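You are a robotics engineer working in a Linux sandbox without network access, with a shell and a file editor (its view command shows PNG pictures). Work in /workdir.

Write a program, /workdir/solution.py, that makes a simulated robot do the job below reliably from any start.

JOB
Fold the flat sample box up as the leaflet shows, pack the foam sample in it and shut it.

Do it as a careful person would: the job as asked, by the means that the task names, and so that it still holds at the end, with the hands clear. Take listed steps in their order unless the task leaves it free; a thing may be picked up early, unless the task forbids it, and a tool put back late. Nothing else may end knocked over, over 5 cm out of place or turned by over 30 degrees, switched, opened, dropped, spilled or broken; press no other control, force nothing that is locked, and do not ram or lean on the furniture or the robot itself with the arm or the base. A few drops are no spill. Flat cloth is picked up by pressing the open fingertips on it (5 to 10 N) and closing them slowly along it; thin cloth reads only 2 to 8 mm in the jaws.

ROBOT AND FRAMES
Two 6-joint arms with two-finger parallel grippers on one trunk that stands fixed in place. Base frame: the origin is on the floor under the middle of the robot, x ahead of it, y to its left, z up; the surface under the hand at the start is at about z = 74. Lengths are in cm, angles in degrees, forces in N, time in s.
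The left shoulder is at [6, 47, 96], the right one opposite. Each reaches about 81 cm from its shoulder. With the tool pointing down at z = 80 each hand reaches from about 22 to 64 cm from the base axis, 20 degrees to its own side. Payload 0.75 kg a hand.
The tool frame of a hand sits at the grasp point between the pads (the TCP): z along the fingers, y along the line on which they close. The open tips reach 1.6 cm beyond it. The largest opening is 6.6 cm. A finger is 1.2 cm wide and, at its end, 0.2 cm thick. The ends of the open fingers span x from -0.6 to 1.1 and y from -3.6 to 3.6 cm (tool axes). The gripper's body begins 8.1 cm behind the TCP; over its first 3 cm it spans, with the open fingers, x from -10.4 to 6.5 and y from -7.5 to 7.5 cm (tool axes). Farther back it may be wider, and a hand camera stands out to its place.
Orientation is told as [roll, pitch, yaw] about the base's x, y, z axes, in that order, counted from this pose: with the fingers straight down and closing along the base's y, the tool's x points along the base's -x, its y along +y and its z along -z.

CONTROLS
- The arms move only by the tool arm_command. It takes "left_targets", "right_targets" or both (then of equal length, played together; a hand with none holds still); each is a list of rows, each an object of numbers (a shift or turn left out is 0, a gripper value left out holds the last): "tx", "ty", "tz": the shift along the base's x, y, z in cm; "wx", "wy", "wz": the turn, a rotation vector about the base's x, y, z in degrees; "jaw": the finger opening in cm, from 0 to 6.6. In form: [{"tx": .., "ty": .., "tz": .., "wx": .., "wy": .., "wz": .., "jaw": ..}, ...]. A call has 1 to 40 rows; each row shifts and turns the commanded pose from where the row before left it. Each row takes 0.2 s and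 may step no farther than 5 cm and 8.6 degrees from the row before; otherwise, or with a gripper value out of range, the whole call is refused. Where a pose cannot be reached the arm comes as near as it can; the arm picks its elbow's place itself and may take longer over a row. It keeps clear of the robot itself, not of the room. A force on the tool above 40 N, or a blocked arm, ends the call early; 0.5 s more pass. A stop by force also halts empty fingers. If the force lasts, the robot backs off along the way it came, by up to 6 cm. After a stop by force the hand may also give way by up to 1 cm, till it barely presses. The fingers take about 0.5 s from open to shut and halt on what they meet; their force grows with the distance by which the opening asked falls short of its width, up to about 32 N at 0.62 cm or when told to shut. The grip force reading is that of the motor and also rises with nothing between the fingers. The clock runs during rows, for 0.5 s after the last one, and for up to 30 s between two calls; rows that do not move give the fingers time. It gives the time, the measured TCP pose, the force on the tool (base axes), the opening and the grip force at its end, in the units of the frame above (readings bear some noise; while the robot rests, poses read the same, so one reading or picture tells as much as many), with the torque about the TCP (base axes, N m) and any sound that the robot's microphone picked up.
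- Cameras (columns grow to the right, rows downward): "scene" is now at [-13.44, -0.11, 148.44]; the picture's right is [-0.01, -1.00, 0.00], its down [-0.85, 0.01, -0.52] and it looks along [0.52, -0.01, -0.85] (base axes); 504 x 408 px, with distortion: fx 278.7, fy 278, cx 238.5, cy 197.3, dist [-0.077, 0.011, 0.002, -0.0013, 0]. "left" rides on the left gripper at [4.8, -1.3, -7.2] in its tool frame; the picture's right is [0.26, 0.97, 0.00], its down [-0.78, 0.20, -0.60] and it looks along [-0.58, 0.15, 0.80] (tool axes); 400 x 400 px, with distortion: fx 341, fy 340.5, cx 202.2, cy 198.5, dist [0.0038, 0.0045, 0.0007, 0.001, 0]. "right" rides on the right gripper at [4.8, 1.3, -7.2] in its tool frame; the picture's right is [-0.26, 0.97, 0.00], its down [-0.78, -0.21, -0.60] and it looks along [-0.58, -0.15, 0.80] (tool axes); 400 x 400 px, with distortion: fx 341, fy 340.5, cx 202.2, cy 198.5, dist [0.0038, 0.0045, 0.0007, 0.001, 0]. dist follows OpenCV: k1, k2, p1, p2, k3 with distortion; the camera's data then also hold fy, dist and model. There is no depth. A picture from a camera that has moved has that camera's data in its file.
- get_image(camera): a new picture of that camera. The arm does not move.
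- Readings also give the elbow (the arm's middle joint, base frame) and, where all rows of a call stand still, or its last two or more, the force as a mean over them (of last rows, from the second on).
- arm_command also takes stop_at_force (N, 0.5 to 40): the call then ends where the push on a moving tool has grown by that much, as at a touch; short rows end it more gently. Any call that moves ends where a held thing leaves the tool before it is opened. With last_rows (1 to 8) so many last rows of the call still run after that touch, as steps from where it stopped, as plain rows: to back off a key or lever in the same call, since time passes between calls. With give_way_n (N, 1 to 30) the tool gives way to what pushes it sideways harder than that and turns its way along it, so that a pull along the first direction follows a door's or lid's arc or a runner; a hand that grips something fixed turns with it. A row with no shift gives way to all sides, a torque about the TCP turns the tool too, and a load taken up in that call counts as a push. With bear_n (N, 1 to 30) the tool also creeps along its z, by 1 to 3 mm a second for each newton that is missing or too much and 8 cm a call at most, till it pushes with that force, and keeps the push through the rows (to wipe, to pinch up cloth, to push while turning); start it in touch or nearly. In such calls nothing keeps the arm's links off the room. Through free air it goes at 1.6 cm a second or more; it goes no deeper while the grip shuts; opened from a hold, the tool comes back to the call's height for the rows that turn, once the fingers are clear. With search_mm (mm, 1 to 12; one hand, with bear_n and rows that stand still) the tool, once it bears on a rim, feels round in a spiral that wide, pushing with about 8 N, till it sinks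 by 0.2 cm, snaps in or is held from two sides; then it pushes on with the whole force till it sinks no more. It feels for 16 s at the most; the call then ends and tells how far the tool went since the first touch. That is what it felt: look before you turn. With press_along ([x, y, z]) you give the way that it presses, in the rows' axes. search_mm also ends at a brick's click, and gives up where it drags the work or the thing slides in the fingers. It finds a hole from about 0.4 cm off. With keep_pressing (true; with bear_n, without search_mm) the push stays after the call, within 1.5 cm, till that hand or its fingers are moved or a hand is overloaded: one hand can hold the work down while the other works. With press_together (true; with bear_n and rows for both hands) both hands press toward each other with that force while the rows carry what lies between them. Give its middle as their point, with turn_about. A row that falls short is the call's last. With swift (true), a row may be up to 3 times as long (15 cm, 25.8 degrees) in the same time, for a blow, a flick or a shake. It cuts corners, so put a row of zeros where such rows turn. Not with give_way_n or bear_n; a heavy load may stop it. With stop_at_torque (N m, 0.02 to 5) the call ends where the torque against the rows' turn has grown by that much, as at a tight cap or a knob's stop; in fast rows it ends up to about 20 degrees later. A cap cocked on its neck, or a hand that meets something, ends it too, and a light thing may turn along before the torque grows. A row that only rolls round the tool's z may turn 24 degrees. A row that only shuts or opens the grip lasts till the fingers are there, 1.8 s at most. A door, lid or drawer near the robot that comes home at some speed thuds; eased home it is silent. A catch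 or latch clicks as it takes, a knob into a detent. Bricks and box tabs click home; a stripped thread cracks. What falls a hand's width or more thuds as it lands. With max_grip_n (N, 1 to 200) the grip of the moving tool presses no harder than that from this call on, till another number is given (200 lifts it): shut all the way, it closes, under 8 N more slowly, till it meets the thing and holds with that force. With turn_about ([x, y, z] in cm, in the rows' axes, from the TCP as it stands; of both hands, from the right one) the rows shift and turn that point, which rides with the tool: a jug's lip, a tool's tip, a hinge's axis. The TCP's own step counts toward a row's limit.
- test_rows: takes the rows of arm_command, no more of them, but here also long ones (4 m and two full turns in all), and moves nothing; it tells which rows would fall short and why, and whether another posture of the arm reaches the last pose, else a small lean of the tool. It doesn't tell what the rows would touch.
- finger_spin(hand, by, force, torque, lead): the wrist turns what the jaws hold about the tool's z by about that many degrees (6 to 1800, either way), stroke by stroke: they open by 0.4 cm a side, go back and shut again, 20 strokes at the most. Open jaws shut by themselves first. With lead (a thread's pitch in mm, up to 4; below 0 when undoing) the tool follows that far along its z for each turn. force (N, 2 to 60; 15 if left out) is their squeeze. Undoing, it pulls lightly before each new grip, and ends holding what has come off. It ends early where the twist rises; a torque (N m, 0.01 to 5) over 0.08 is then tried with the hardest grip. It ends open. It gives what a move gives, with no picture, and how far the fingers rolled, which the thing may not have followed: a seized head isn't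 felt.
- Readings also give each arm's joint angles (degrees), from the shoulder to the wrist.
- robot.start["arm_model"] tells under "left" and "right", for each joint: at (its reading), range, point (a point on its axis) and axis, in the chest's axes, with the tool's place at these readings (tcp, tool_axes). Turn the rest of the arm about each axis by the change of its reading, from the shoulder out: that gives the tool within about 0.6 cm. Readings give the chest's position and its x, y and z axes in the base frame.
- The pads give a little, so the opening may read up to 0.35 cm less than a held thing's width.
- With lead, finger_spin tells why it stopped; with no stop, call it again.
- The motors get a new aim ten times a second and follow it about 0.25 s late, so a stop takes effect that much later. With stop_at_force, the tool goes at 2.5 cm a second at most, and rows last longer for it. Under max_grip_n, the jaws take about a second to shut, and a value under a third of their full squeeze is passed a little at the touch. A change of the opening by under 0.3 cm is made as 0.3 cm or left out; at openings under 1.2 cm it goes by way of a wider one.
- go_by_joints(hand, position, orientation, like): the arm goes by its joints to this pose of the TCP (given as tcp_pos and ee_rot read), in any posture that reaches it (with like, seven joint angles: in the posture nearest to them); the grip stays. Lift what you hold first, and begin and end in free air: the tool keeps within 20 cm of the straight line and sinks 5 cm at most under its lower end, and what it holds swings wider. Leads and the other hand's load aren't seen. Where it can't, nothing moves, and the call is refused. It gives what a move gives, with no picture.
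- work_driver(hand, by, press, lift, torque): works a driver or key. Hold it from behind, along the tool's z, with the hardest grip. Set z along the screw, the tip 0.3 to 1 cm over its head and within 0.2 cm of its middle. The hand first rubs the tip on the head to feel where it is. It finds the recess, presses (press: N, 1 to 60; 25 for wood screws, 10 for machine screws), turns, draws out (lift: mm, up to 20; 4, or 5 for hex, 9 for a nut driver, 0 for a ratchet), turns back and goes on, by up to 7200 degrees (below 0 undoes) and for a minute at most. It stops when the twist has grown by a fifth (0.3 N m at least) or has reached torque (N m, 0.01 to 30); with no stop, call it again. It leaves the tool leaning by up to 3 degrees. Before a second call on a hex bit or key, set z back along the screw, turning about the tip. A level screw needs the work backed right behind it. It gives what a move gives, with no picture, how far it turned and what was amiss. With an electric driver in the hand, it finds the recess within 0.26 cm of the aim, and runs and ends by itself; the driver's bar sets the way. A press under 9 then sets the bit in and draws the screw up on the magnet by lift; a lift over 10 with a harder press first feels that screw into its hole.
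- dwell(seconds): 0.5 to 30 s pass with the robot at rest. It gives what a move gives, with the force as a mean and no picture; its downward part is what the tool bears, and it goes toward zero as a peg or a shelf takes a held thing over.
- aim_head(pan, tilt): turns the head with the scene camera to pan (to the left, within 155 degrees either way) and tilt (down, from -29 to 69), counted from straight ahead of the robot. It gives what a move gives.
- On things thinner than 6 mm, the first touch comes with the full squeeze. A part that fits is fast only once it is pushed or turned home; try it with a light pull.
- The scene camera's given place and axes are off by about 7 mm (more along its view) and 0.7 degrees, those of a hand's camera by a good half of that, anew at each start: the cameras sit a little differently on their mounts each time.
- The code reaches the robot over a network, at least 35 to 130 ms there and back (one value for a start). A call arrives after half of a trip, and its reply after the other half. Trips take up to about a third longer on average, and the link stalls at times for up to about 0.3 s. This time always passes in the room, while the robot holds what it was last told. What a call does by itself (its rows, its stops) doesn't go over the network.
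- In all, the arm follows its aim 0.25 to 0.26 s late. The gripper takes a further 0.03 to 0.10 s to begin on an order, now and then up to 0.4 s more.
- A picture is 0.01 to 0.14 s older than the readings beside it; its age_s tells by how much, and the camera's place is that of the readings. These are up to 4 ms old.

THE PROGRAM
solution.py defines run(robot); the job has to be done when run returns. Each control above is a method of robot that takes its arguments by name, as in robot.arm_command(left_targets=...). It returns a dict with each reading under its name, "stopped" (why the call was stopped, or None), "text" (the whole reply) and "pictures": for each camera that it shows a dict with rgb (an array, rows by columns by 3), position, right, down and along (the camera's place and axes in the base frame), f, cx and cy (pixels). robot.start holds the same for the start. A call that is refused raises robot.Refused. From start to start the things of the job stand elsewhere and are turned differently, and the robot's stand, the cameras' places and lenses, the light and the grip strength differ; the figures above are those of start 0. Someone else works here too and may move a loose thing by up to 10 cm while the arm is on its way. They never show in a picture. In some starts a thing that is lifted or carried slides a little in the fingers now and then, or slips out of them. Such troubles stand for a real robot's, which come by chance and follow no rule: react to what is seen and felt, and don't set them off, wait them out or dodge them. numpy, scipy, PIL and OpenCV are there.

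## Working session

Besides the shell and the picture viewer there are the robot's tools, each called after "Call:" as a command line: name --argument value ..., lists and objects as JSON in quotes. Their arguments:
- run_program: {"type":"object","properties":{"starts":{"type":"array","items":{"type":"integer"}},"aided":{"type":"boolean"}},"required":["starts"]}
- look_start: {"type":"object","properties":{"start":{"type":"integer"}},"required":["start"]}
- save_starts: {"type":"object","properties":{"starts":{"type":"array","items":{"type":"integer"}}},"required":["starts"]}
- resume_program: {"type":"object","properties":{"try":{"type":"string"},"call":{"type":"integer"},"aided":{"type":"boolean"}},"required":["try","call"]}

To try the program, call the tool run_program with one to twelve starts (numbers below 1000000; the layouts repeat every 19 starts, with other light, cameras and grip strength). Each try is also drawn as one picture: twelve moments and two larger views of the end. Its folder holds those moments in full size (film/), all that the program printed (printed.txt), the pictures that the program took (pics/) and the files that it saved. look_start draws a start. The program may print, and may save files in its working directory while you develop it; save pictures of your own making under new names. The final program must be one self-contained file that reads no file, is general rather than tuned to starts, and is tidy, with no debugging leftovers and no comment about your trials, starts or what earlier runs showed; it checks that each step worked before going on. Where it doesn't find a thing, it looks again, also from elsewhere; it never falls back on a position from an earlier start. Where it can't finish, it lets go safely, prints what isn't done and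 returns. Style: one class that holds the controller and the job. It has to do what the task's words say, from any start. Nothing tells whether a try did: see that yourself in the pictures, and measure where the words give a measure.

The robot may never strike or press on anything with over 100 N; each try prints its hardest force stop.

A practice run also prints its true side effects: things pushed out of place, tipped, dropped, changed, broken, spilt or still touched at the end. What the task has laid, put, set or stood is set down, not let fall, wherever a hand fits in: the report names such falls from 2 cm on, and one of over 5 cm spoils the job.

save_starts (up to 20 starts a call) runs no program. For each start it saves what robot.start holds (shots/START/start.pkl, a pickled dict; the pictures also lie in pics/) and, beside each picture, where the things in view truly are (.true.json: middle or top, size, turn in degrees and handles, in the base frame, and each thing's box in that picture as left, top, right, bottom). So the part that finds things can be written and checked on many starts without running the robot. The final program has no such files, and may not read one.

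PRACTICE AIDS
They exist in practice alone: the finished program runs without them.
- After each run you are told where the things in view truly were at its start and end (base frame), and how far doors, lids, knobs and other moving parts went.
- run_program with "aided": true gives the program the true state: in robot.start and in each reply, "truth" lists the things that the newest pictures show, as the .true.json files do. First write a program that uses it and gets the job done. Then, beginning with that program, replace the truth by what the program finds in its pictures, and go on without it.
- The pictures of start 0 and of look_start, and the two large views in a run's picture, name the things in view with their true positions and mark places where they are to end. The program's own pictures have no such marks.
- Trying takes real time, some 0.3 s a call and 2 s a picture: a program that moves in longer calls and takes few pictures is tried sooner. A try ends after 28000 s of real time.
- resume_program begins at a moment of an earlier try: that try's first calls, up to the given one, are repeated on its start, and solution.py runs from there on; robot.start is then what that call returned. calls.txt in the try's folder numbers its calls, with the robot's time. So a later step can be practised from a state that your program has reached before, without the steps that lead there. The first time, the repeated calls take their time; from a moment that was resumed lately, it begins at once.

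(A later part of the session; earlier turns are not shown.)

```bash
cd /workdir; cat src/a_head.py src/b_arm.py
```

```text
"""Folds the flat sample box as its leaflet shows, packs the foam sample in it and shuts it.

Lengths are in cm and angles in degrees. Poses are 4 x 4 matrices. The box's frame lies on the
table under the middle of its floor, with y toward the lid and x toward the far side wall.
"""
import itertools
import re

import cv2
import numpy as np
from scipy.ndimage import distance_transform_edt, map_coordinates
from scipy.optimize import least_squares
from scipy.spatial.transform import Rotation

HANDS = ('left', 'right')
SIGN = {'left': 1, 'right': -1}
OTHER = {'left': 'right', 'right': 'left'}
TABLE = 74.0
OPEN = 6.6
CARD = 0.16

# The arms: play in each joint, and sag for each cm by which the hand's weight levers on it.
PLAY = np.array([0.16, 1.2, 0.4, 0.22, 0.22, 0.19])
SAG = np.array([0.0, 0.028, 0.013, 0.06, 0.017, 0.0])
# The middle of a fingertip's edge, and balls (x, y, z, radius) round the gripper's body, in tool axes.
TIP = np.array([0.3, 0.0, 1.6])
BODY = np.array([(0, -5.2, -9.6, 2.7), (0, -1.8, -9.6, 2.7), (0, 1.8, -9.6, 2.7), (0, 5.2, -9.6, 2.7),
                 (5.2, 0, -7.8, 2.2), (-7.8, 0, -11.5, 3.0), (-4, 0, -12.5, 2.5),
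                 (0, 0, -13.5, 3.5), (0, 0, -17, 3.5), (0, 0, -20, 3.6)])
# The front edge and the top of the robot's own platform.
PLATFORM = (17.0, 83.5)
# The table's depth and width, the leaflet's width and height, and the foam's length, width and
# height with the height of its base and the width of its ridge.
TABLE_TOP = (61, 122)
LEAFLET = (42, 27)
FOAM = (11.0, 5.6, 3.4, 2.0, 1.8)
# The colours of the card, the table and all grey things under white light.
COLOURS = np.array([(1.14, 1, 0.755), (0.77, 1, 0.81), (1, 1, 1)])
# The points of a plan view of the table.
PLAN = np.dstack(np.meshgrid(np.arange(0, 100, 0.5), np.arange(-70, 85, 0.5), [TABLE], indexing='ij'))

# The cut of the card. For each panel: its parent, a point on its crease, the direction in which
# it leads away from that crease, and its outline, all as the card lies flat.
PANELS = {
    'floor': (None, (0, 0), (0, 1), [(-9.62, -9.05), (9.62, -9.05), (9.62, 8.85), (-9.62, 8.85)]),
    'front': ('floor', (0, -9.05), (0, -1), [(-9.65, -14.3), (9.65, -14.3), (9.65, -9.05), (-9.65, -9.05)]),
    'top': ('front', (0, -14.3), (0, -1), [(-9.38, -14.8), (9.38, -14.8), (9.38, -14.3), (-9.38, -14.3)]),
    'inner': ('top', (0, -14.8), (0, -1), [(-9.07, -19.85), (9.07, -19.85), (9.38, -14.8), (-9.38, -14.8)]),
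    'back': ('floor', (0, 8.85), (0, 1), [(-9.6, 8.85), (9.6, 8.85), (9.6, 14.0), (-9.6, 14.0)]),
    'lid': ('back', (0, 14.0), (0, 1), [(-9.25, 14.0), (9.25, 14.0), (9.25, 31.15), (-9.25, 31.15)]),
    'flap': ('lid', (0, 31.15), (0, 1), [(-8.85, 31.15), (8.85, 31.15), (7.65, 35.58), (-7.65, 35.58)]),
}
for _end, _s in (('far', 1), ('near', -1)):
    for _name, _parent, _at, _way, _outline in (
            ('side', 'floor', (9.62, 0), (1, 0), [(9.62, -8.85), (14.78, -8.85), (14.78, 8.62), (9.62, 8.62)]),
            ('front ear', f'{_end} side', (12, -8.85), (0, -1),
             [(9.81, -14.9), (13.62, -14.9), (14.64, -12.88), (14.64, -8.85), (9.81, -8.85)]),
            ('back ear', f'{_end} side', (12, 8.62), (0, 1),
             [(9.81, 8.62), (14.64, 8.62), (14.64, 12.2), (13.64, 14.23), (9.81, 14.23)]),
            ('wing', 'lid', (9.25, 22), (1, 0), [(9.25, 14.42), (9.9, 14.5), (10.81, 14.95), (12.17, 16.41),
                                                 (13.74, 19.27), (13.74, 28.88), (9.25, 30.65)])):
        PANELS[f'{_end} {_name}'] = (_parent, (_s * _at[0], _at[1]), (_s * _way[0], _way[1]),
                                     [(_s * x, y) for x, y in _outline[::_s]])
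NAMES = list(PANELS)
SIDES, WINGS = ('far side', 'near side'), ('far wing', 'near wing')
EARS = ('near back ear', 'far back ear', 'near front ear', 'far front ear')
# The width of a side, and the angle from which a finger can sweep it up.
SIDE, AJAR = 5.16, 8
# Where along the front wall the right hand lifts it and where it tucks the inner wall in, and how low it grips it then.
LIFT, PINCH, GRIP = -3.0, 4.5, 1.4
# How the back wall and the lid stand, once bent, while the wings are rolled in.
AIRY = {'back': 36, 'lid': 33}
# The place (x, y, yaw) at which both arms reach the box best, and how far apart two places count.
BENCH, YARDSTICK = np.array([36.0, 2.0, 3.0]), (1, 1, 0.4)
# Room (cm, or thirds of a joint's degrees) with which the box is left where it is, and beyond which more is no better.
ENOUGH, AMPLE = 2.0, 3.5


def unit(v):
    v = np.asarray(v, float)
    return v / np.linalg.norm(v, axis=-1, keepdims=True)


def pose(at=(0, 0, 0), turn=(0, 0, 0)):
    """The pose with this place and this rotation vector."""
    T = np.eye(4)
    T[:3, :3] = cv2.Rodrigues(np.radians(np.asarray(turn, float)))[0]
    T[:3, 3] = at
    return T


def level(place):
    """The pose on the table at (x, y, yaw)."""
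    return pose((*place[:2], TABLE), (0, 0, place[2]))


def place_of(T):
    return np.r_[T[:2, 3], np.degrees(np.arctan2(T[1, 0], T[0, 0]))]


def inverse(T):
    return np.linalg.inv(T)


def carry(T, points):
    return np.asarray(points, float) @ T[:3, :3].T + T[:3, 3]


def turn_of(R):
    return Rotation.from_matrix(R[..., :3, :3]).as_rotvec(degrees=True)


def spin(axis, angles):
    """Rotation matrices about the y (1) or z (2) axis."""
    c, s = np.cos(np.radians(angles)), np.sin(np.radians(angles))
    i, j = (axis + 1) % 3, (axis + 2) % 3
    R = np.zeros(np.shape(angles) + (3, 3))
    R[..., axis, axis] = 1
    R[..., i, i], R[..., j, j], R[..., i, j], R[..., j, i] = c, c, -s, s
    return R


def sin(a):
    return np.sin(np.radians(a))


def cos(a):
    return np.cos(np.radians(a))


def heading(a):
    """The direction at this angle in a crease's frame."""
    return np.array([cos(a), 0, sin(a)])


def within(frame, way):
    return [(frame @ T, jaw) for T, jaw in way]


def rectangle(length, width):
    return np.array([(-1, -1), (1, -1), (1, 1), (-1, 1)]) * (length, width) / 2


def climb(score, x, steps, levels):
    """The best score near x and where it is, found along each axis in turn with ever shorter steps."""
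    x = np.array(x, float)
    best = score(x)
    for moves in np.diag(steps) / 2.0 ** np.arange(levels)[:, None, None]:
        for _ in range(4):
            before = best
            for move in moves:
                for step in (move, -move):
                    start = best
                    while (value := score(x + step)) > best:
                        best, x = value, x + step
                    if best > start:
                        break
            if best == before:
                break
    return best, x


class Stuck(Exception):
    """A step could not be carried out."""


class BoxPacker:
    """The controller of the two arms, their eyes and the job."""

    def __init__(self, robot):
        self.robot = robot
        self.links, self.limits = {}, {}
        self.q, self.aim, self.slack, self.bias, self.goal = {}, {}, {}, {}, {}
        self.jaw = dict.fromkeys(HANDS, OPEN)
        # For the hands that bear on something: by how many degrees the shoulder is aimed too low.
        self.pressing = {}
        self.carrying = set()
        self.flip = dict.fromkeys(HANDS, 0)
        # Corrections: for each camera its turn and shift on its mount, for each arm its joints' offsets.
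        self.mount = {name: np.zeros(6) for name in HANDS + ('scene',)}
        self.offset = {h: np.zeros(6) for h in HANDS}
        self.sightings, self.backdrop, self.hues = [], {}, {}
        self.box = None
        self.fold = dict.fromkeys(NAMES, 0.0)
        self.table = self.leaflet = self.foam = None
        self.head, self.clicks, self.packed = None, 0, False
        self.reading = robot.start
        for h in HANDS:
            self.measure_arm(h, robot.start)
            self.restart_arm(h)
        self.cut_edges()

    # ------------------------------------------------------------------ kinematics

    def measure_arm(self, h, start):
        model, joints = start['arm_model'][h], [0, 1, 3, 4, 5, 6]
        points = np.array(model['point'])[joints]
        upper, fore, hand = np.diff([points[1], points[2], points[4], model['tcp']], axis=0)
        lean = np.degrees(np.arccos(unit(upper)[2])) - model['at'][1]
        self.links[h] = (points[1] + start['chest position'], *np.linalg.norm([upper, fore, hand], axis=1), lean)
        self.limits[h] = np.array(model['range'])[joints].T

    def chain(self, h, q):
        """The tool's poses, and the places of shoulder, elbow and wrist, at these joint angles."""
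        shoulder, upper, fore, hand, lean = self.links[h]
        q, s = np.asarray(q, float), -SIGN[h]
        pan = spin(2, s * q[..., 0])
        elbow = shoulder + upper * (pan @ spin(1, q[..., 1] + lean))[..., 2]
        forearm = pan @ spin(1, q[..., 1] + q[..., 2])
        wrist = elbow + fore * forearm[..., 2]
        T = np.zeros(q.shape[:-1] + (4, 4))
        T[..., :3, :3] = forearm @ spin(2, s * q[..., 3]) @ spin(1, q[..., 4]) @ spin(2, s * q[..., 5])
        T[..., :3, 3] = wrist + hand * T[..., :3, 2]
        T[..., 3, 3] = 1
        return T, shoulder, elbow, wrist

    def fk(self, h, q):
        return self.chain(h, q)[0]

    def ik(self, h, T):
        """Joint angles for these poses, elbow up and wrist bent down; an arm too short is stretched."""
        shoulder, upper, fore, hand, lean = self.links[h]
        T, s = np.asarray(T), -SIGN[h]
        w = T[..., :3, 3] - hand * T[..., :3, 2] - shoulder
        pan = np.degrees(np.arctan2(w[..., 1], w[..., 0]))
        bend = np.degrees(np.arccos(np.clip(((w * w).sum(-1) - upper ** 2 - fore ** 2) / (2 * upper * fore), -1, 1)))
        lift = np.degrees(np.arctan2(np.hypot(w[..., 0], w[..., 1]), w[..., 2])
                          - np.arctan2(fore * sin(bend), upper + fore * cos(bend)))
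        W = np.swapaxes(spin(2, pan) @ spin(1, lift + bend), -1, -2) @ T[..., :3, :3]
        wrist = np.degrees([s * np.arctan2(W[..., 1, 2], W[..., 0, 2]), np.arccos(np.clip(W[..., 2, 2], -1, 1)),
                            s * np.arctan2(W[..., 2, 1], -W[..., 2, 0])])
        return np.stack([s * pan, lift - lean, bend + lean, *wrist], -1)

    def leeway(self, h, q):
        """How many degrees a run of joint angles keeps from the limits, a stretched arm and a straight wrist."""
        q = np.atleast_2d(q)
        low, high = self.limits[h] + self.offset[h]
        room = min((q - low).min(), (high - q).min(), q[:, 2].min() - 28, q[:, 4].min() - 12)
        return -90 if len(q) > 1 and np.abs(np.diff(q, axis=0)).max() > 120 else room

    def tool(self, h):
        """Where the tool truly is."""
        return self.fk(h, self.q[h] + self.offset[h])

    def sag(self, h, q):
        T, shoulder, elbow, wrist = self.chain(h, q)
        across = spin(2, -SIGN[h] * q[0])[:, 1]
        forearm = unit(wrist - elbow)
        axes = [across, across, across, -SIGN[h] * forearm, unit(np.cross(forearm, T[:3, 2])), across]
        weight = carry(T, (0, 0, -11))
        levers = np.cross(axes, weight - np.array([shoulder, shoulder, elbow, wrist, wrist, wrist]))
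        return -SAG * levers[:, 2]

    # ------------------------------------------------------------------ motion

    def read_joints(self, h):
        r = self.reading
        T = pose(r[f'{h}_tcp_pos'])
        T[:3, :3] = Rotation.from_euler('xyz', r[f'{h}_ee_rot'], degrees=True).as_matrix() * [-1, 1, -1]
        T[:3, :3] = np.array(r['chest axes']) @ T[:3, :3]
        T[:3, 3] = np.array(r['chest axes']) @ T[:3, 3]
        coarse = np.array(r[f'{h}_joint angles'])[[0, 1, 3, 4, 5, 6]]
        return coarse + np.clip(self.ik(h, T) - coarse, -0.05, 0.05)

    def restart_arm(self, h):
        """Takes up an arm's state from its readings alone."""
        self.q[h] = self.read_joints(h)
        self.aim[h] = self.q[h] - self.sag(h, self.q[h])
        self.slack[h], self.bias[h] = np.zeros(6), np.zeros(6)
        self.goal[h] = self.q[h] + self.offset[h]

    def rows_for(self, h, steps):
        """For each step the rows that bring the joints there in spite of their play and sag, and how far they go."""
        rows, at, went = [], self.q[h].copy(), np.zeros(6)
        for goal, jaw in steps:
            change = goal - self.offset[h] - at
            moves = np.abs(change) > 0.06
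            went = np.where(moves, np.where(went * change > 0, went, 0) + change, went)
            at = np.where(moves, at + change, at)
            self.slack[h] = np.where(moves, PLAY * np.sign(change), self.slack[h])
            if self.pressing.get(h):
                self.slack[h][1] = PLAY[1]
            aim = at + self.slack[h] - self.sag(h, at) - self.bias[h]
            aim[1] += self.pressing.get(h, 0)
            old, new = self.fk(h, [self.aim[h], aim])
            step = np.r_[new[:3, 3] - old[:3, 3], turn_of(new[:3, :3] @ old[:3, :3].T)]
            parts = int(max(np.linalg.norm(step[:3]) / 4.95, np.linalg.norm(step[3:]) / 8.5)) + 1
            row = dict(zip(('tx', 'ty', 'tz', 'wx', 'wy', 'wz'), map(float, step / parts)))
            if jaw != self.jaw[h]:
                row['jaw'] = float(jaw)
            rows.append([row] * parts)
            self.aim[h], self.goal[h], self.jaw[h] = aim, goal, jaw
        return rows, went

    def play(self, h, steps, **options):
        """Plays a list of (joint angles, jaw), and learns from where the joints end."""
        done = 0
        while done < len(steps):
            groups, went = self.rows_for(h, steps[done:done + 32])
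            rows, owners = sum(groups, []), np.repeat(done + np.arange(len(groups)), [len(g) for g in groups])
            done += len(groups)
            for i in range(0, len(rows), 40):
                try:
                    reply = self.robot.arm_command(**{f'{h}_targets': rows[i:i + 40]}, **options)
                except self.robot.Refused as refusal:
                    self.restart_arm(h)
                    raise Stuck(f'a move was refused: {refusal}') from None
                self.note(reply, h if i + 40 >= len(rows) else None, went)
                trouble = reply['stopped'] or ('short by' in reply['text'] and 'out of reach')
                if not trouble:
                    continue
                self.restart_arm(h)
                if 'force' in trouble:
                    self.restart_arm(OTHER[h])
                if 'left the tool' not in trouble or h in self.carrying:
                    raise Stuck(f'a move ended early: {trouble}')
                # Jaws that only brushed or squashed something: the move goes on.
                done = owners[i + int(re.search(r'stopped in row (\d+)', reply['text'])[1]) - 1]
                self.jaw[h] = None
                break

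    def note(self, reading, moved=None, went=0):
        self.reading = reading
        self.clicks += ' '.join(re.findall('heard: (.*)', reading['text'])).count('click')
        for h in HANDS:
            self.q[h] = self.read_joints(h)
            if h == moved or h not in self.pressing:
                behind = self.aim[h] + self.sag(h, self.q[h]) + self.bias[h] - self.q[h]
                sliding = (np.abs(went) > 0.4) & (h == moved)
                self.slack[h] = np.where(sliding, self.slack[h], np.clip(behind, -PLAY, PLAY))
                if h == moved and h not in self.pressing:
                    self.bias[h] = np.clip(self.bias[h] + self.slack[h] - behind, -1.2, 1.2)

    def dwell(self, seconds):
        self.note(self.robot.dwell(seconds=seconds))

    def line(self, h, way, step, start=None):
        """The steps along straight lines through the (pose, jaw) of this way."""
        T, jaw = start or (self.fk(h, self.goal[h]), self.jaw[h])
        poses, jaws = [], []
        for U, opening in way:
            shift, turn = U[:3, 3] - T[:3, 3], turn_of(U[:3, :3] @ T[:3, :3].T)
            count = int(max(np.linalg.norm(shift) / step, np.linalg.norm(turn) / 6)) + 1
            for f in np.arange(1, count + 1) / count:
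                poses.append(pose(T[:3, 3] + f * shift, f * turn) @ pose(turn=turn_of(T)))
                jaws.append(opening if f == 1 else jaw + f * (opening - jaw))
            T, jaw = U, opening
        return list(zip(self.ik(h, poses), jaws))

    def move(self, h, way, step=1.5, **options):
        """Moves a hand along a way: a list of (pose, jaw)."""
        self.play(h, self.line(h, way, step), **options)

    def miss(self, h):
        """By how much the fingertips fall short of where they were sent."""
        return carry(self.fk(h, self.goal[h]), TIP) - carry(self.tool(h), TIP)

    def settle(self, h, within=0.13):
        for _ in range(3):
            if np.linalg.norm(self.miss(h)) > within:
                self.play(h, [(self.goal[h], self.jaw[h])])

    # ------------------------------------------------------------------ keeping clear

    def balls(self, h, q, jaw):
        """Centres and radii of balls that cover the fingers (the first eight), the gripper and the arm."""
        T, shoulder, elbow, wrist = self.chain(h, np.atleast_2d(q))
        fingers = [(TIP[0], s * (jaw / 2 + 0.1 + 0.17 * d), TIP[2] - d, 0.4 + 0.26 * d)
                   for d in (0.5, 2, 4, 6.5) for s in (1, -1)]
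        local = np.r_[fingers, BODY]
        hand = local[:, :3] @ np.swapaxes(T[:, :3, :3], 1, 2) + T[:, None, :3, 3]
        arm = [wrist + f * (elbow - wrist) for f in (0.17, 0.35, 0.55, 0.78, 1)] + [(elbow + shoulder) / 2]
        return np.concatenate([hand, np.stack(arm, 1)], 1), np.r_[local[:, 3], [3.8] * len(arm)]

    def room(self, h, q, jaw=OPEN, other=None, transit=False):
        """The least gap to the furniture and the robot itself; in transit also to the box and the foam."""
        centres, radii = self.balls(h, q, jaw)
        gaps = [(centres[..., 2] - TABLE - radii)[:, 0 if transit else 8:], self.leaflet_gap(centres) - radii]
        if not transit:
            gaps.append(self.on_table(centres[:, :2][centres[:, :2, 2] < TABLE + 0.8]) + 1)
        elif self.box is not None:
            gaps.append(np.linalg.norm(centres[:, :18, None] - self.standing_points(), axis=-1) - radii[:18, None])
        # The robot guards itself by its uncorrected readings and with a margin; what is left beyond that is surer.
        centres = self.balls(h, q - self.offset[h], jaw)[0]
        gaps.append(1.5 * (np.linalg.norm(np.maximum(centres[..., ::2] - PLATFORM, 0), axis=-1) - radii - 1.8))
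        if other is not False:
            o = OTHER[h]
            other, opening = (self.goal[o], self.jaw[o] or 1) if other is None else (other, OPEN)
            theirs, sizes = self.balls(o, other - self.offset[o], opening)
            gaps.append(2 * (np.linalg.norm(centres[:, :, None] - theirs[:, None], axis=-1) - radii[:, None] - sizes - 1))
        return min(g.min(initial=99) for g in gaps)

    def leaflet_gap(self, points):
        """How far these points are from the leaflet, which leans back on its stand."""
        if self.leaflet is None:
            return np.full(np.shape(points)[:-1], 99.0)
        u, v, w = np.moveaxis(carry(inverse(self.leaflet), points), -1, 0)
        beyond = np.array([w * sin(15) - u * cos(15), np.abs(v) - LEAFLET[0] / 2, w - LEAFLET[1]])
        return np.linalg.norm(np.maximum(beyond, 0), axis=0) + np.minimum(beyond.max(0), 0)

    def standing_points(self):
        points = self.edge_points(self.box, self.fold)[0][::2]
        points = points[points[:, 2] > TABLE + 1]
        if self.foam is not None:
            top = list(itertools.product(np.linspace(-5.5, 5.5, 6), (-2.8, 0, 2.8), [3.4]))
            points = np.r_[points, carry(self.foam, top)]
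        return points

    def sweep(self, points):
        """Joint angles along straight lines in joint space, in steps that fit a row."""
        steps = []
            count = int(np.linalg.norm((b - a) * [2.2, 2.2, 1.5, 1, 1.1, 1]) / 7) + 1
            steps += list(a + (b - a) * (np.arange(1, count + 1) / count)[:, None])
        return np.array(steps)

    def home(self, h):
        """Joint angles with the hand drawn back to its own side, out of the scene camera's view of the box."""
        return self.ik(h, pose((31, SIGN[h] * 40, 104), (0, 180, 0)))

    def route(self, h, q):
        """A way through free air to these joint angles, over the top or by way of home if need be."""
        def raised(p, by):
            T = self.fk(h, p)
            T[:3, 3] += by * unit([0, 0, 1] - T[:3, 2])
            return self.ik(h, T)

        start = self.goal[h]
        need = min(2.0, self.room(h, start, self.jaw[h], transit=True), self.room(h, q, self.jaw[h], transit=True))
        vias = [[]] + [[raised(start, by), raised(q, by)] for by in (4, 9, 16)]
        vias += [[raised(start, by), self.home(h), raised(q, by)] for by in (5, 12)]
        best = None
        for via in vias:
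            steps = self.sweep([start, *via, q])
            gap = min(self.room(h, steps, self.jaw[h], transit=True),
                      self.leeway(h, via) + 8 if via else 99)
            if gap > need - 0.3:
                return steps
            if best is None or gap > best[0]:
                best = gap, steps
        if best[0] < min(0, need - 1):
            raise Stuck(f'the {h} hand finds no free way')
        return best[1]

    def travel(self, h, q, jaw=None):
        self.play(h, [(p, self.jaw[h] if jaw is None else jaw) for p in self.route(h, q)])
```

```bash
cd /workdir; cat src/c_eye.py
```

```text
    # ------------------------------------------------------------------ the card's shape

    def cut_edges(self):
        """Samples along the outlines of all panels, with their outward directions."""
        points, normals, owners = [], [], []
        self.sides = np.zeros((len(NAMES), 7, 3))
        for k, name in enumerate(NAMES):
            outline = np.array(PANELS[name][3], float)
            for i, (a, b) in enumerate(zip(outline, np.roll(outline, -1, 0))):
                length, out = np.linalg.norm(b - a), unit([b[1] - a[1], a[0] - b[0]])
                self.sides[k, i] = *out, -out @ a
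                for f in np.linspace(0.3, length - 0.3, int(length / 0.55)) / length:
                    p = a + f * (b - a)
                    if not (p[1] < -19.8 and 3.2 < abs(p[0]) < 7.4):    # the tabs
                        points.append((*p, CARD / 2))
                        normals.append((*out, 0))
                        owners.append(k)
        self.samples, self.normals, self.owners = np.array(points), np.array(normals), np.array(owners)

    @staticmethod
    def panel_poses(box, fold):
        """For each panel, the pose that takes it from the flat card to where it is."""
        poses = {}
        for name, (parent, at, way, _) in PANELS.items():
            if parent is None:
                poses[name] = box
                continue
            crease = np.array([*at, CARD / 2])
            T = pose(turn=fold[name] * np.array([way[1], -way[0], 0]))
            T[:3, 3] = crease - T[:3, :3] @ crease
            poses[name] = poses[parent] @ T
        return poses

    def edge_points(self, box, fold):
        """The samples in the room, their outward directions and their panels' normals."""
        T = np.array(list(self.panel_poses(box, fold).values()))[self.owners]
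        return (np.einsum('nij,nj->ni', T[:, :3, :3], self.samples) + T[:, :3, 3],
                np.einsum('nij,nj->ni', T[:, :3, :3], self.normals), T[:, :3, 2])

    def hits(self, box, fold, eye, points):
        """For the rays from the eye through these points: at how many times that distance each panel is met."""
        back = inverse(np.array(list(self.panel_poses(box, fold).values())))
        origin = back[:, :3, :3] @ eye + back[:, :3, 3]
        ray = (points - eye) @ np.swapaxes(back[:, :3, :3], 1, 2)
        far = (CARD / 2 - origin[:, None, 2]) / np.where(ray[..., 2] == 0, 1e-9, ray[..., 2])
        met = origin[:, None] + far[..., None] * ray
        met[..., 2] = 1
        within = (met @ np.swapaxes(self.sides, 1, 2)).max(-1) <= 0
        return np.where(within & (far > 0), far, np.inf).T

    # ------------------------------------------------------------------ cameras

    def snap(self, camera):
        view = dict(self.robot.get_image(camera=camera)['pictures'][camera], name=camera)
        if camera in HANDS:
            view['q'], view['jaw'] = self.q[camera].copy(), self.reading[f'{camera}_opening']
        return self.develop(view)

    @staticmethod
    def hand_camera(h, mount):
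        """A hand camera's pose in its tool's frame."""
        s = SIGN[h]
        T = pose((4.81, -1.29 * s, -7.17))
        T[:3, :3] = Rotation.from_matrix(np.transpose([(0.2558 * s, 0.9667, 0), (-0.776, 0.2053 * s, -0.5964),
                                                       (-0.5765, 0.1528 * s, 0.8027)])).as_matrix()
        return T @ pose(mount[3:], mount[:3])

    def camera(self, view, mount=None, offset=None):
        """The true pose of the camera that took this view."""
        name = view['name']
        mount = self.mount[name] if mount is None else mount
        if name in HANDS:
            q = view['q'] + (self.offset[name] if offset is None else offset)
            return self.fk(name, q) @ self.hand_camera(name, mount)
        axes = np.transpose([view['right'], view['down'], view['along']])
        return pose(view['position'], turn_of(axes)) @ pose(mount[3:], mount[:3])

    @staticmethod
    def project(view, eye, points):
        """Pixels of these points; those far outside the lens's field come out as nan."""
        p = (np.asarray(points, float) - eye[:3, 3]) @ eye[:3, :3]
        depth = np.where(p[..., 2] > 0.6 * np.hypot(p[..., 0], p[..., 1]), p[..., 2], np.nan)
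        x, y = p[..., 0] / depth, p[..., 1] / depth
        k1, k2, p1, p2, k3 = view['dist']
        r = x * x + y * y
        return np.stack([view['f'] * (x * k + 2 * p1 * x * y + p2 * (r + 2 * x * x)) + view['cx'],
                         view['fy'] * (y * k + p1 * (r + 2 * y * y) + 2 * p2 * x * y) + view['cy']], -1)

    @staticmethod
    def sample(image, pixels):
        """The image's values at these pixels (a grid of them); nan outside it."""
        pixels = np.nan_to_num(pixels, nan=-9).astype(np.float32)
        return cv2.remap(image, pixels[..., 0], pixels[..., 1], cv2.INTER_LINEAR, borderValue=(np.nan,) * 3)

    def palette(self, name, rgb):
        """The colours in which this camera shows the card, the table and grey things, by all its pictures so far."""
        smooth = cv2.blur(rgb, (5, 5))[::2, ::2].reshape(-1, 3)
        counts = np.histogram2d(*np.log(smooth[:, ::2] / smooth[:, 1:2]).T, 121, [(-0.605, 0.605)] * 2)[0]
        counts = self.hues[name] = self.hues.get(name, 0) + cv2.GaussianBlur(counts, (0, 0), 2)
        best = (-np.inf,)
        for saturation in np.arange(0.55, 1.3, 0.1):
            cells = np.round(100 * saturation * np.log(COLOURS[:, ::2])).astype(int) + 60
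            fit = sum(np.log(counts[i - 15:i + 16, j - 15:j + 16] + 3) for i, j in cells)
            if fit.max() > best[0]:
                best = fit.max(), cells + np.unravel_index(fit.argmax(), fit.shape) - 15
        grid, colours = np.indices(counts.shape).reshape(2, -1).T, []
        for cell in best[1]:
            weights = (counts.ravel() + 1) * np.exp(-((grid - cell) ** 2).sum(1) / 32)
            red, blue = (weights @ grid / weights.sum() - 60) / 100
            colours.append(np.exp([red, 0, blue]))
        return np.array(colours)

    def develop(self, view):
        """Adds to a view the images that the searches work on."""
        rgb = cv2.GaussianBlur(view['rgb'].astype(np.float32), (0, 0), 0.6) + 1
        colours = self.palette(view['name'], rgb)
        parts = np.float32(rgb @ inverse(colours))
        card, table, grey = np.clip((parts + (0, 0, 6)) / (rgb[..., 1:2] + 6), 0, 1).transpose(2, 0, 1)
        light = rgb[..., 1] / np.percentile(rgb[..., 1], 70)
        kind = card - table * np.clip((light - 0.27) / 0.1, 0, 1)
        redness = (parts[..., 0] - parts[..., 1]) / np.percentile(rgb[..., 1], 70)
        view.update(cues=np.float32(np.dstack([kind, redness, light])), grey=np.float32(grey), blue=rgb[..., 2])
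        return view

    def plan_view(self, view, image, height=0.0):
        """The image laid on a level plane: rows are x from 0, columns y from -70, two to the cm."""
        return np.nan_to_num(self.sample(image, self.project(view, self.camera(view), PLAN + (0, 0, height))))

    @staticmethod
    def match(plan, areas, yaws):
        """Where a pattern of (weight, outline, border) lies best on a plan view: its score and its pose."""
        size = int(2 * max(np.linalg.norm(outline, axis=1).max() + border for _, outline, border in areas)) + 2
        plan, best = np.pad(np.float32(plan), size), (-np.inf,)
        for yaw in yaws:
            pattern = np.zeros((2 * size + 1,) * 2, np.float32)
            for weight, outline, border in areas:
                corners = [np.int32(16 * (size + 2 * np.array(outline) @ spin(2, yaw)[:2, :2].T))[:, ::-1]]
                cv2.fillPoly(pattern, corners, weight, shift=4)
                if border:
                    cv2.polylines(pattern, corners, True, weight, int(4 * border), shift=4)
            _, score, _, (column, row) = cv2.minMaxLoc(cv2.matchTemplate(plan, pattern, cv2.TM_CCORR))
            best = max(best, (score / np.abs(pattern).sum(), *PLAN[row, column, :2], yaw))
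        return best[0], level(best[1:])

    # ------------------------------------------------------------------ finding things

    def find_table(self, view):
        """The pose of the table's middle and that of the middle of the leaflet's foot."""
        kind, grey = self.plan_view(view, view['cues'][..., 0]), self.plan_view(view, view['grey'])
        eye = self.camera(view)[:3, 3]
        shown = PLAN[..., 0] > eye[0] + (PLATFORM[0] - eye[0]) * (eye[2] - TABLE) / (eye[2] - PLATFORM[1])
        top = (np.abs(kind) > 0.5) & (grey < 0.5)
        bright = self.plan_view(view, view['cues'][..., 2]) > 0.65
        _, table = self.match(shown * np.where(top, 1, -0.5 * bright), [(1, rectangle(*TABLE_TOP), 0)], np.arange(-70, 71, 1.5))
        foot = [(1, rectangle(3, LEAFLET[0] + 6) - (1, 0), 0), (-1, rectangle(2, LEAFLET[0]) + (1, 0), 0)]
        within = (np.abs(carry(inverse(table), PLAN)[..., :2]) < np.subtract(TABLE_TOP, 6) / 2).all(-1)
        score, leaflet = self.match(top - 1.0 * (bright & within & (grey > 0.5)), foot,
                                    turn_of(table)[2] + np.arange(-30, 31))
        return table, leaflet if score > 0.55 else None

    def find_box(self, view):
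        """The pose of the box, with its folds as they were last known, in a scene view; or None."""
        guess = level((35, 10, 0)) if self.box is None else self.box
        eye, outlines = self.camera(view)[:3, 3], []
        for name, T in self.panel_poses(guess, self.fold).items():
            ray = carry(T, np.c_[PANELS[name][3], np.zeros(len(PANELS[name][3]))]) - eye
            outlines.append(carry(inverse(guess), eye + ray * (TABLE - eye[2]) / ray[:, 2:])[:, :2])
        yaws = np.arange(0, 360, 3) if self.box is None else turn_of(guess)[2] + np.arange(-48, 49, 3)
        score, box = self.match(self.plan_view(view, view['cues'][..., 0]),
                                [(-1, o, 2.5) for o in outlines] + [(1, o, 0) for o in outlines], yaws)
        return box if score > 0.33 else None

    def find_foam(self, view):
        """The rough pose of the foam in a scene view, or None."""
        kind = self.plan_view(view, view['cues'][..., 0], 2.5)
        blue = self.plan_view(view, view['blue'], 2.5)
        white = (np.abs(kind) < 0.5) & (blue > 1.35 * np.median(blue[kind < -0.6]))
        white &= self.on_table(PLAN) > 1
        outline = rectangle(*FOAM[:2])
        plan = 2.0 * white - 1
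        if self.leaflet is not None:
            ahead, aside, _ = carry(inverse(self.leaflet), PLAN).transpose(2, 0, 1)
            plan[(ahead > -2) & (np.abs(aside) < LEAFLET[0] / 2 + 2)] = 0
        score, foam = self.match(plan, [(-1, outline, 2), (1, outline, 0)], np.arange(0, 180, 6))
        return self.fit_foam(view, foam) if score > 0.55 else None

    def fit_foam(self, view, foam):
        """The foam's pose near this one: its upper faces are white and nothing beyond its outline is."""
        eye = self.camera(view)
        length, width, height, base, ridge = FOAM
        tops = [np.c_[rectangle(length, width), [base] * 4],
                np.c_[rectangle(length, ridge) + (0, (width - ridge) / 2), [height] * 4]]
        blocks = [np.r_[top, top * (1, 1, 0)] for top in tops]
        tops[0][:, 1] = np.minimum(tops[0][:, 1], width / 2 - 2 * ridge)
        around = self.project(view, eye, carry(foam, blocks[0] * (1.5, 2, 1.5)))
        around = np.clip(around[np.isfinite(around).all(1)], 0, view['rgb'].shape[1::-1])
        if len(around) < 4 or np.ptp(around, axis=0).min() < 10:
            return None
        corner, step = around.min(0), np.ptp(around, axis=0).max() / 150
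        blue = self.sample(view['blue'], corner + step * np.dstack(np.meshgrid(*[np.arange(150)] * 2)))
        white = np.clip((blue / np.nanpercentile(blue, 95) - 0.66) / 0.2, 0, 1)
        covered = np.isnan(blue) | (blue < 0.25 * np.nanpercentile(blue, 95))
        white, dark = np.where(covered, 0.3, [white, 1 - white])

        def mask(T, solids):
            image = np.zeros((150, 150), np.uint8)
            for solid in solids:
                pixels = np.nan_to_num(self.project(view, eye, carry(T, solid)) - corner) / step
                cv2.fillConvexPoly(image, cv2.convexHull(np.int32(16 * pixels)), 255, cv2.LINE_AA, 4)
            return image / 255

        def score(x):
            T = foam @ pose((*x[:2], 0), (0, 0, x[2]))
            return -(dark * mask(T, tops) + white * (1 - mask(T, blocks))).sum() / (1 + mask(T, blocks).sum())

        _, x = max((climb(score, (0, 0, yaw), (0.8, 0.8, 6), 5) for yaw in (0, 180)), key=lambda fit: fit[0])
        found = foam @ pose((*x[:2], 0), (0, 0, x[2]))
        shown = mask(found, tops)
        return found if (white * shown).sum() > 0.55 * shown.sum() > 300 and np.abs(x[:2]).max() < 2.5 else None

    def on_table(self, points):
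        """How far these points lie within the table's edges."""
        return (np.divide(TABLE_TOP, 2) - np.abs(carry(inverse(self.table), points)[..., :2])).min(-1)

    # ------------------------------------------------------------------ following the folds

    def profiles(self, view, eye, box, fold, offsets):
        """Looks across each edge sample that should show in this view, at these offsets from it.

        Gives the samples' numbers, the pixels looked at, and for each of these how much it looks like that edge:
        below zero where the wrong things lie on its two sides, zero where an arm covers it.
        """
        points, outward, normals = self.edge_points(box, fold)
        ray = points - eye[:3, 3]
        distance = np.linalg.norm(ray, axis=1, keepdims=True)
        across = unit(np.cross(ray, np.cross(normals, outward)))
        across *= np.sign((across * outward).sum(1, keepdims=True) + 1e-9)
        gap = across * np.maximum(1.3 * distance / view['f'], 0.2)
        met = self.hits(box, fold, eye[:3, 3], np.r_[points - gap, points + gap]).reshape(2, len(points), -1)
        first, depth = met.argmin(2), met.min(2)
        faces = np.array([T[:3, 2] for T in self.panel_poses(box, fold).values()])[first]
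        upward = -faces[..., 2] * np.sign((faces * ray).sum(-1))
        rim, contrast = np.isinf(depth[1]), upward[0] - upward[1]
        backed = self.table is None or self.on_table(points + ray * (TABLE - points[:, 2:]) / ray[:, 2:]) > 1.5
        shown = np.flatnonzero((first[0] == self.owners) & np.isfinite(depth[0]) & np.where(rim, backed, np.abs(contrast) > 0.35))
        if not len(shown):
            return shown, np.zeros((0, len(offsets), 2)), np.zeros((0, len(offsets)))
        line = points[shown, None] + across[shown, None] * np.array(offsets)[:, None]
        pixels = [self.project(view, eye, line + s * gap[shown, None]) for s in (-1, 1)]
        (kind, red, light), (kind_out, red_out, light_out) = (np.moveaxis(self.sample(view['cues'], p), -1, 0) for p in pixels)
        rim, brighter = rim[shown, None], np.sign(contrast[shown, None])
        kinds = np.minimum(kind, np.where(rim, -kind_out, kind_out))
        step = np.where(rim, (red - red_out) / 1.2, brighter * (light - light_out) / 0.3 - 0.2)
        return shown, np.mean(pixels, 0), np.nan_to_num(np.where(kinds > 0.1, step, np.minimum(kinds, 0)))

    def agreement(self, views, box, fold, slack):
        """For each edge sample in these views, how well it is borne out within the slack: from -1 to 1."""
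        return np.concatenate([np.clip(2 * self.profiles(view, self.camera(view), box, fold, (-slack, 0, slack))[2].max(1),
                                       -1, 1) for view in views])

    def refine(self, views, free, reach, expected):
        """Moves the box and its free folds so that their edges meet those found within reach in the views."""
        offsets, matches = np.linspace(-reach, reach, 21), []
        for view in views:
            eye = self.camera(view)
            shown, pixels, likeness = self.profiles(view, eye, self.box, self.fold, offsets)
            peak = likeness.max(1, keepdims=True)
            near = np.abs(offsets - offsets[likeness.argmax(1), None]) < 0.5
            weights = near * np.maximum(likeness - 0.7 * peak, 0) + 1e-9
            found = (peak[:, 0] > 0.35) & (weights[:, [0, -1]].max(1) < 0.2 * peak[:, 0]) & np.isfinite(pixels).all((1, 2))
            targets = (weights[..., None] * pixels).sum(1) / weights.sum(1, keepdims=True)
            span = pixels[:, -1] - pixels[:, 0]
            scale = 2 * reach * span / (span * span).sum(1, keepdims=True)
            matches.append((view, eye, shown[found], targets[found], scale[found]))
        count = 3 + len(free)
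        start = np.r_[place_of(self.box), [self.fold[name] for name in free], np.zeros(6 * len(views))]
        centre = np.r_[start[:3], expected, start[count:]]
        spread = np.r_[2, 2, 8, [12] * len(free), *[([0.4] * 3 + [0.15] * 3) if v['name'] in HANDS else [0.01] * 6 for v in views]]

        def errors(x):
            points = self.edge_points(level(x[:3]), {**self.fold, **dict(zip(free, x[3:]))})[0]
            out = [(x - centre) / spread]
            for (view, eye, shown, targets, scale), slip in zip(matches, x[count:].reshape(-1, 6)):
                e = ((self.project(view, eye @ pose(slip[3:], slip[:3]), points[shown]) - targets) * scale).sum(1)
                out.append(np.nan_to_num(4 * e / (1 + (4 * e / reach) ** 2) ** 0.35))
            return np.concatenate(out)

        fit = least_squares(errors, start, x_scale=spread, max_nfev=5, diff_step=None)
        self.box = level(fit.x[:3])
        self.fold.update(zip(free, fit.x[3:]))

    def track(self, views, free):
        """Fits the box's pose and the free folds (name: range) to these views; tells whether they bear it out."""
        expected = [self.fold[name] for name in free]
        found = self.find_box(views[0]) if views[0]['name'] == 'scene' else None
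        if found is not None and (self.agreement(views[:1], found, self.fold, 0.7).sum()
                                  > self.agreement(views[:1], self.box, self.fold, 0.7).sum() + 15):
            self.box = found
        self.refine(views[:1], {}, 1.3, [])
        for (name, (low, high)), usual in zip(free.items(), expected):
            self.fold[name] = max([usual, *np.arange(low, high + 1, 4)], key=lambda a: self.agreement(
                views, self.box, {**self.fold, name: a}, 0.15).sum() - 4 * np.tanh(abs(a - usual) / 20))
        for reach in (1.3, 0.7):
            self.refine(views, free, reach, expected)
        marks = self.agreement(views[:1], self.box, self.fold, 0.4)
        return (marks > 0.5).sum(), (marks < -0.5).sum()

    # ------------------------------------------------------------------ the flat card as a target

    def outline_edges(self, view, eye, points, outward, reach):
        """Where the card meets the table within reach (pixels) of these points, along the outline's normals."""
        at = self.project(view, eye, points)
        along = unit(self.project(view, eye, points + 0.01 * np.cross([0, 0, 1], outward)) - at)
        normal = along[:, ::-1] * [-1, 1]
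        steps = np.arange(-reach - 3, reach + 3.01, 0.5)
        red = self.sample(view['cues'][..., 1], at[:, None] + steps[:, None] * normal[:, None])
        drop = np.where((red[:, :-12] > 0.3) & (red[:, 12:] < -0.25), red[:, 4:-8] - red[:, 8:-4], -1)
        first = np.nan_to_num(drop, nan=-1).argmax(1)
        ramp = np.take_along_axis(red, first[:, None] + np.arange(13), 1)
        with np.errstate(all='ignore'):
            share = np.clip((ramp - ramp[:, -1:]) / (ramp[:, :1] - ramp[:, -1:]), 0, 1)
        edge = steps[first] + (share.sum(1) - 0.5) / 2
        found = (drop[np.arange(len(first)), first] > 0.2) & np.isfinite(edge)
        return points[found], (at + edge[:, None] * normal)[found], normal[found]

    def flat_outline(self):
        """The samples on the outline of the flat card as a whole, on its upper face."""
        flat = dict.fromkeys(NAMES, 0.0)
        beyond = self.hits(np.eye(4), flat, np.array([0, 0, 99.0]), self.samples + 0.4 * self.normals)
        free = np.isinf(beyond).all(1)
        return self.samples[free] + [0, 0, CARD / 2], self.normals[free]

    def sight_flat(self, view, reaches):
        """The camera's pose in the flat card's frame and a matrix that weighs errors in it, or None."""
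        guess = inverse(self.box) @ self.camera(view)
        outline = self.flat_outline()
        x, prior = np.zeros(6), np.diag(1 / np.array([3.5, 3.5, 3.5, 1, 1, 1]) ** 2)
        for reach in reaches:
            points, pixels, normals = self.outline_edges(view, guess @ pose(x[3:], x[:3]), *outline, reach)
            if len(points) < 20:
                return None

            def errors(x):
                return ((self.project(view, guess @ pose(x[3:], x[:3]), points) - pixels) * normals).sum(1)

            for i in range(3):
                e = errors(x)
                J = np.transpose([(errors(x + 0.001 * d) - e) / 0.001 for d in np.eye(6)])
                weight = 0.25 / (e ** 2 + max(reach / 4 / (1 + i), 0.4) ** 2)
                known = J.T @ (J * weight[:, None])
                x -= np.linalg.solve(known + prior, J.T @ (weight * e) + prior @ x)
        if np.mean(np.abs(e) < 1) < 0.8:
            return None
        spread = inverse(known + 1e-4 * np.eye(6)) + np.diag([0.12] * 3 + [0.06] * 3) ** 2
        return guess @ pose(x[3:], x[:3]), np.linalg.cholesky(inverse(spread)).T

    # ------------------------------------------------------------------ calibration

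    @staticmethod
    def finger_outline():
        """Points on the outline of the open fingers as their camera sees them, in tool axes."""
        points = [(x, 3.3, 1.6) for x in np.linspace(-0.04, 0.63, 5)]
        points += [(-0.184 - 0.35 * d, 3.3 + 0.091 * d, 1.6 - d) for d in np.linspace(0.3, 3, 7)]
        points += [(0.776 + 0.222 * d, 3.497 + 0.373 * d, 1.6 - d) for d in np.linspace(0.3, 1.7, 5)]
        return np.r_[points, np.multiply(points, [1, -1, 1])]

    def finger_distances(self, h):
        """For each pixel, its distance from the outline of what stayed dark in all of this hand's views."""
        light = cv2.GaussianBlur(self.backdrop[h], (0, 0), 0.8)
        dark = cv2.morphologyEx((light < 0.45 * np.median(light[:200])).astype(np.uint8), cv2.MORPH_OPEN, np.ones((3, 3)))
        _, labels, stats, _ = cv2.connectedComponentsWithStats(dark)
        dark = (stats[:, 4] > 4000)[labels] & (labels > 0)
        return np.where(dark, 0.5 - distance_transform_edt(dark), distance_transform_edt(~dark) - 0.5)

    def add_sighting(self, view, place):
        """Uses a view of the flat card, lying at its place of this number, for the calibration."""
        name = view['name']
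        if name in HANDS and view['jaw'] > OPEN - 0.05:
            self.backdrop[name] = np.maximum(self.backdrop.get(name, 0), view['rgb'].max(2))
        sighting = self.sight_flat(view, (40, 25, 15, 8, 4, 3, 3) if name in HANDS else (8, 4, 3, 2))
        if sighting is not None:
            self.sightings.append((view, place, *sighting))
        return sighting is not None

    def calibrate(self):
        """Fits the cameras' mounts, the joints' offsets and the card's places to all sightings."""
        places = sorted({s[1] for s in self.sightings})
        views = {s[0]['name']: s[0] for s in self.sightings}
        fingers = {h: self.finger_distances(h) for h in self.backdrop if h in views}
        outline = self.finger_outline()
        joints, hand, head = [1.2, 1.2, 1.2, 3, 3, 3], [0.25] * 3 + [0.33] * 3, [0.6] * 3 + [0.6, 0.6, 1]

        def unpack(x):
            cards = {p: pose((*c[:2], TABLE), (0, 0, c[2])) for p, c in zip(places, x[30:].reshape(-1, 3))}
            return dict(zip(HANDS + ('scene',), x[12:30].reshape(3, 6))), dict(zip(HANDS, x[:12].reshape(2, 6))), cards

        def errors(x):
            mounts, offsets, cards = unpack(x)
            out = [x[:30] / np.r_[joints, joints, hand, hand, head]]
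            for view, place, seen, weight in self.sightings:
                D = inverse(cards[place] @ seen) @ self.camera(view, mounts[view['name']], offsets.get(view['name']))
                e = weight @ np.r_[np.degrees(cv2.Rodrigues(D[:3, :3])[0][:, 0]), D[:3, 3]]
                out.append(e / (1 + e @ e / 25) ** 0.25)
            for h, distances in fingers.items():
                pixels = self.project(views[h], self.hand_camera(h, mounts[h]), outline)
                e = map_coordinates(distances, np.nan_to_num(pixels).T[::-1], order=1, mode='nearest')
                out.append(0.3 * e / (1 + e * e) ** 0.25)
            return np.concatenate(out)

        cards = {place: self.camera(view) @ inverse(seen) for view, place, seen, _ in self.sightings[::-1]}
        x = np.concatenate([*self.offset.values(), *self.mount.values(),
                            *[(*cards[p][:2, 3], turn_of(cards[p])[2]) for p in places]])
        fit = least_squares(errors, x, max_nfev=12, ftol=1e-3)
        self.mount, offsets, cards = unpack(fit.x)
        for h in HANDS:
            self.goal[h] = self.goal[h] + offsets[h] - self.offset[h]
        self.offset, self.box = offsets, cards[places[-1]]
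        return fit

    def lookouts(self, h):
        """Joint angles from which this hand has a good view of the flat card's outline."""
        rng, found = np.random.default_rng(0), []
        outline = carry(self.box, self.flat_outline()[0])
        outline = outline[outline[:, 0] > PLATFORM[0] + 3]
        view = dict(f=1, fy=1, cx=0, cy=0, dist=np.zeros(5))
        for _ in range(1500):
            at = carry(self.box, rng.uniform((-14, -28, 8), (14, 22, 20)))
            lean = rng.uniform(-25, 25, 2) - (15 * SIGN[h], 0)
            q = self.ik(h, pose(at, (*lean, 0)) @ pose(turn=(0, 0, rng.uniform(-180, 180))) @ pose(turn=(0, 180, 0)))
            if self.leeway(h, q) < 10:
                continue
            u, v = self.project(view, self.fk(h, q) @ self.hand_camera(h, self.mount[h]), outline).T
            seen = outline[(np.maximum(np.abs(u), np.abs(v)) < 0.55) & ((v < -0.3) | (np.abs(u) < 0.2)), :2]
            if len(seen) > 50 and np.linalg.eigvalsh(np.cov(seen.T))[0] > 8 and self.room(h, q, transit=True) > 4:
                found.append(q)
        return np.array(found)

    def survey(self, h, place, count):
        """Looks at the flat card with this hand from poses that differ as much as may be."""
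        choices = self.lookouts(h)
        if not len(choices):
            return
        weights = np.array([1.5, 1.5, 1, 1, 1, 0.35])
        taken = [s[0]['q'] for s in self.sightings if s[0]['name'] == h]
        picks = []
        for _ in range(count):
            if taken + picks:
                apart = np.linalg.norm((choices[:, None] - np.array(taken + picks)) * weights, axis=-1).min(1)
            else:
                apart = self.fk(h, choices)[:, 2, 3]
            picks.append(choices[apart.argmax()])
        while picks:
            q = picks.pop(int(np.argmin(np.linalg.norm(np.array(picks) - self.goal[h], axis=1))))
            self.travel(h, q, OPEN)
            if self.add_sighting(self.snap(h), place):
                self.calibrate()
```

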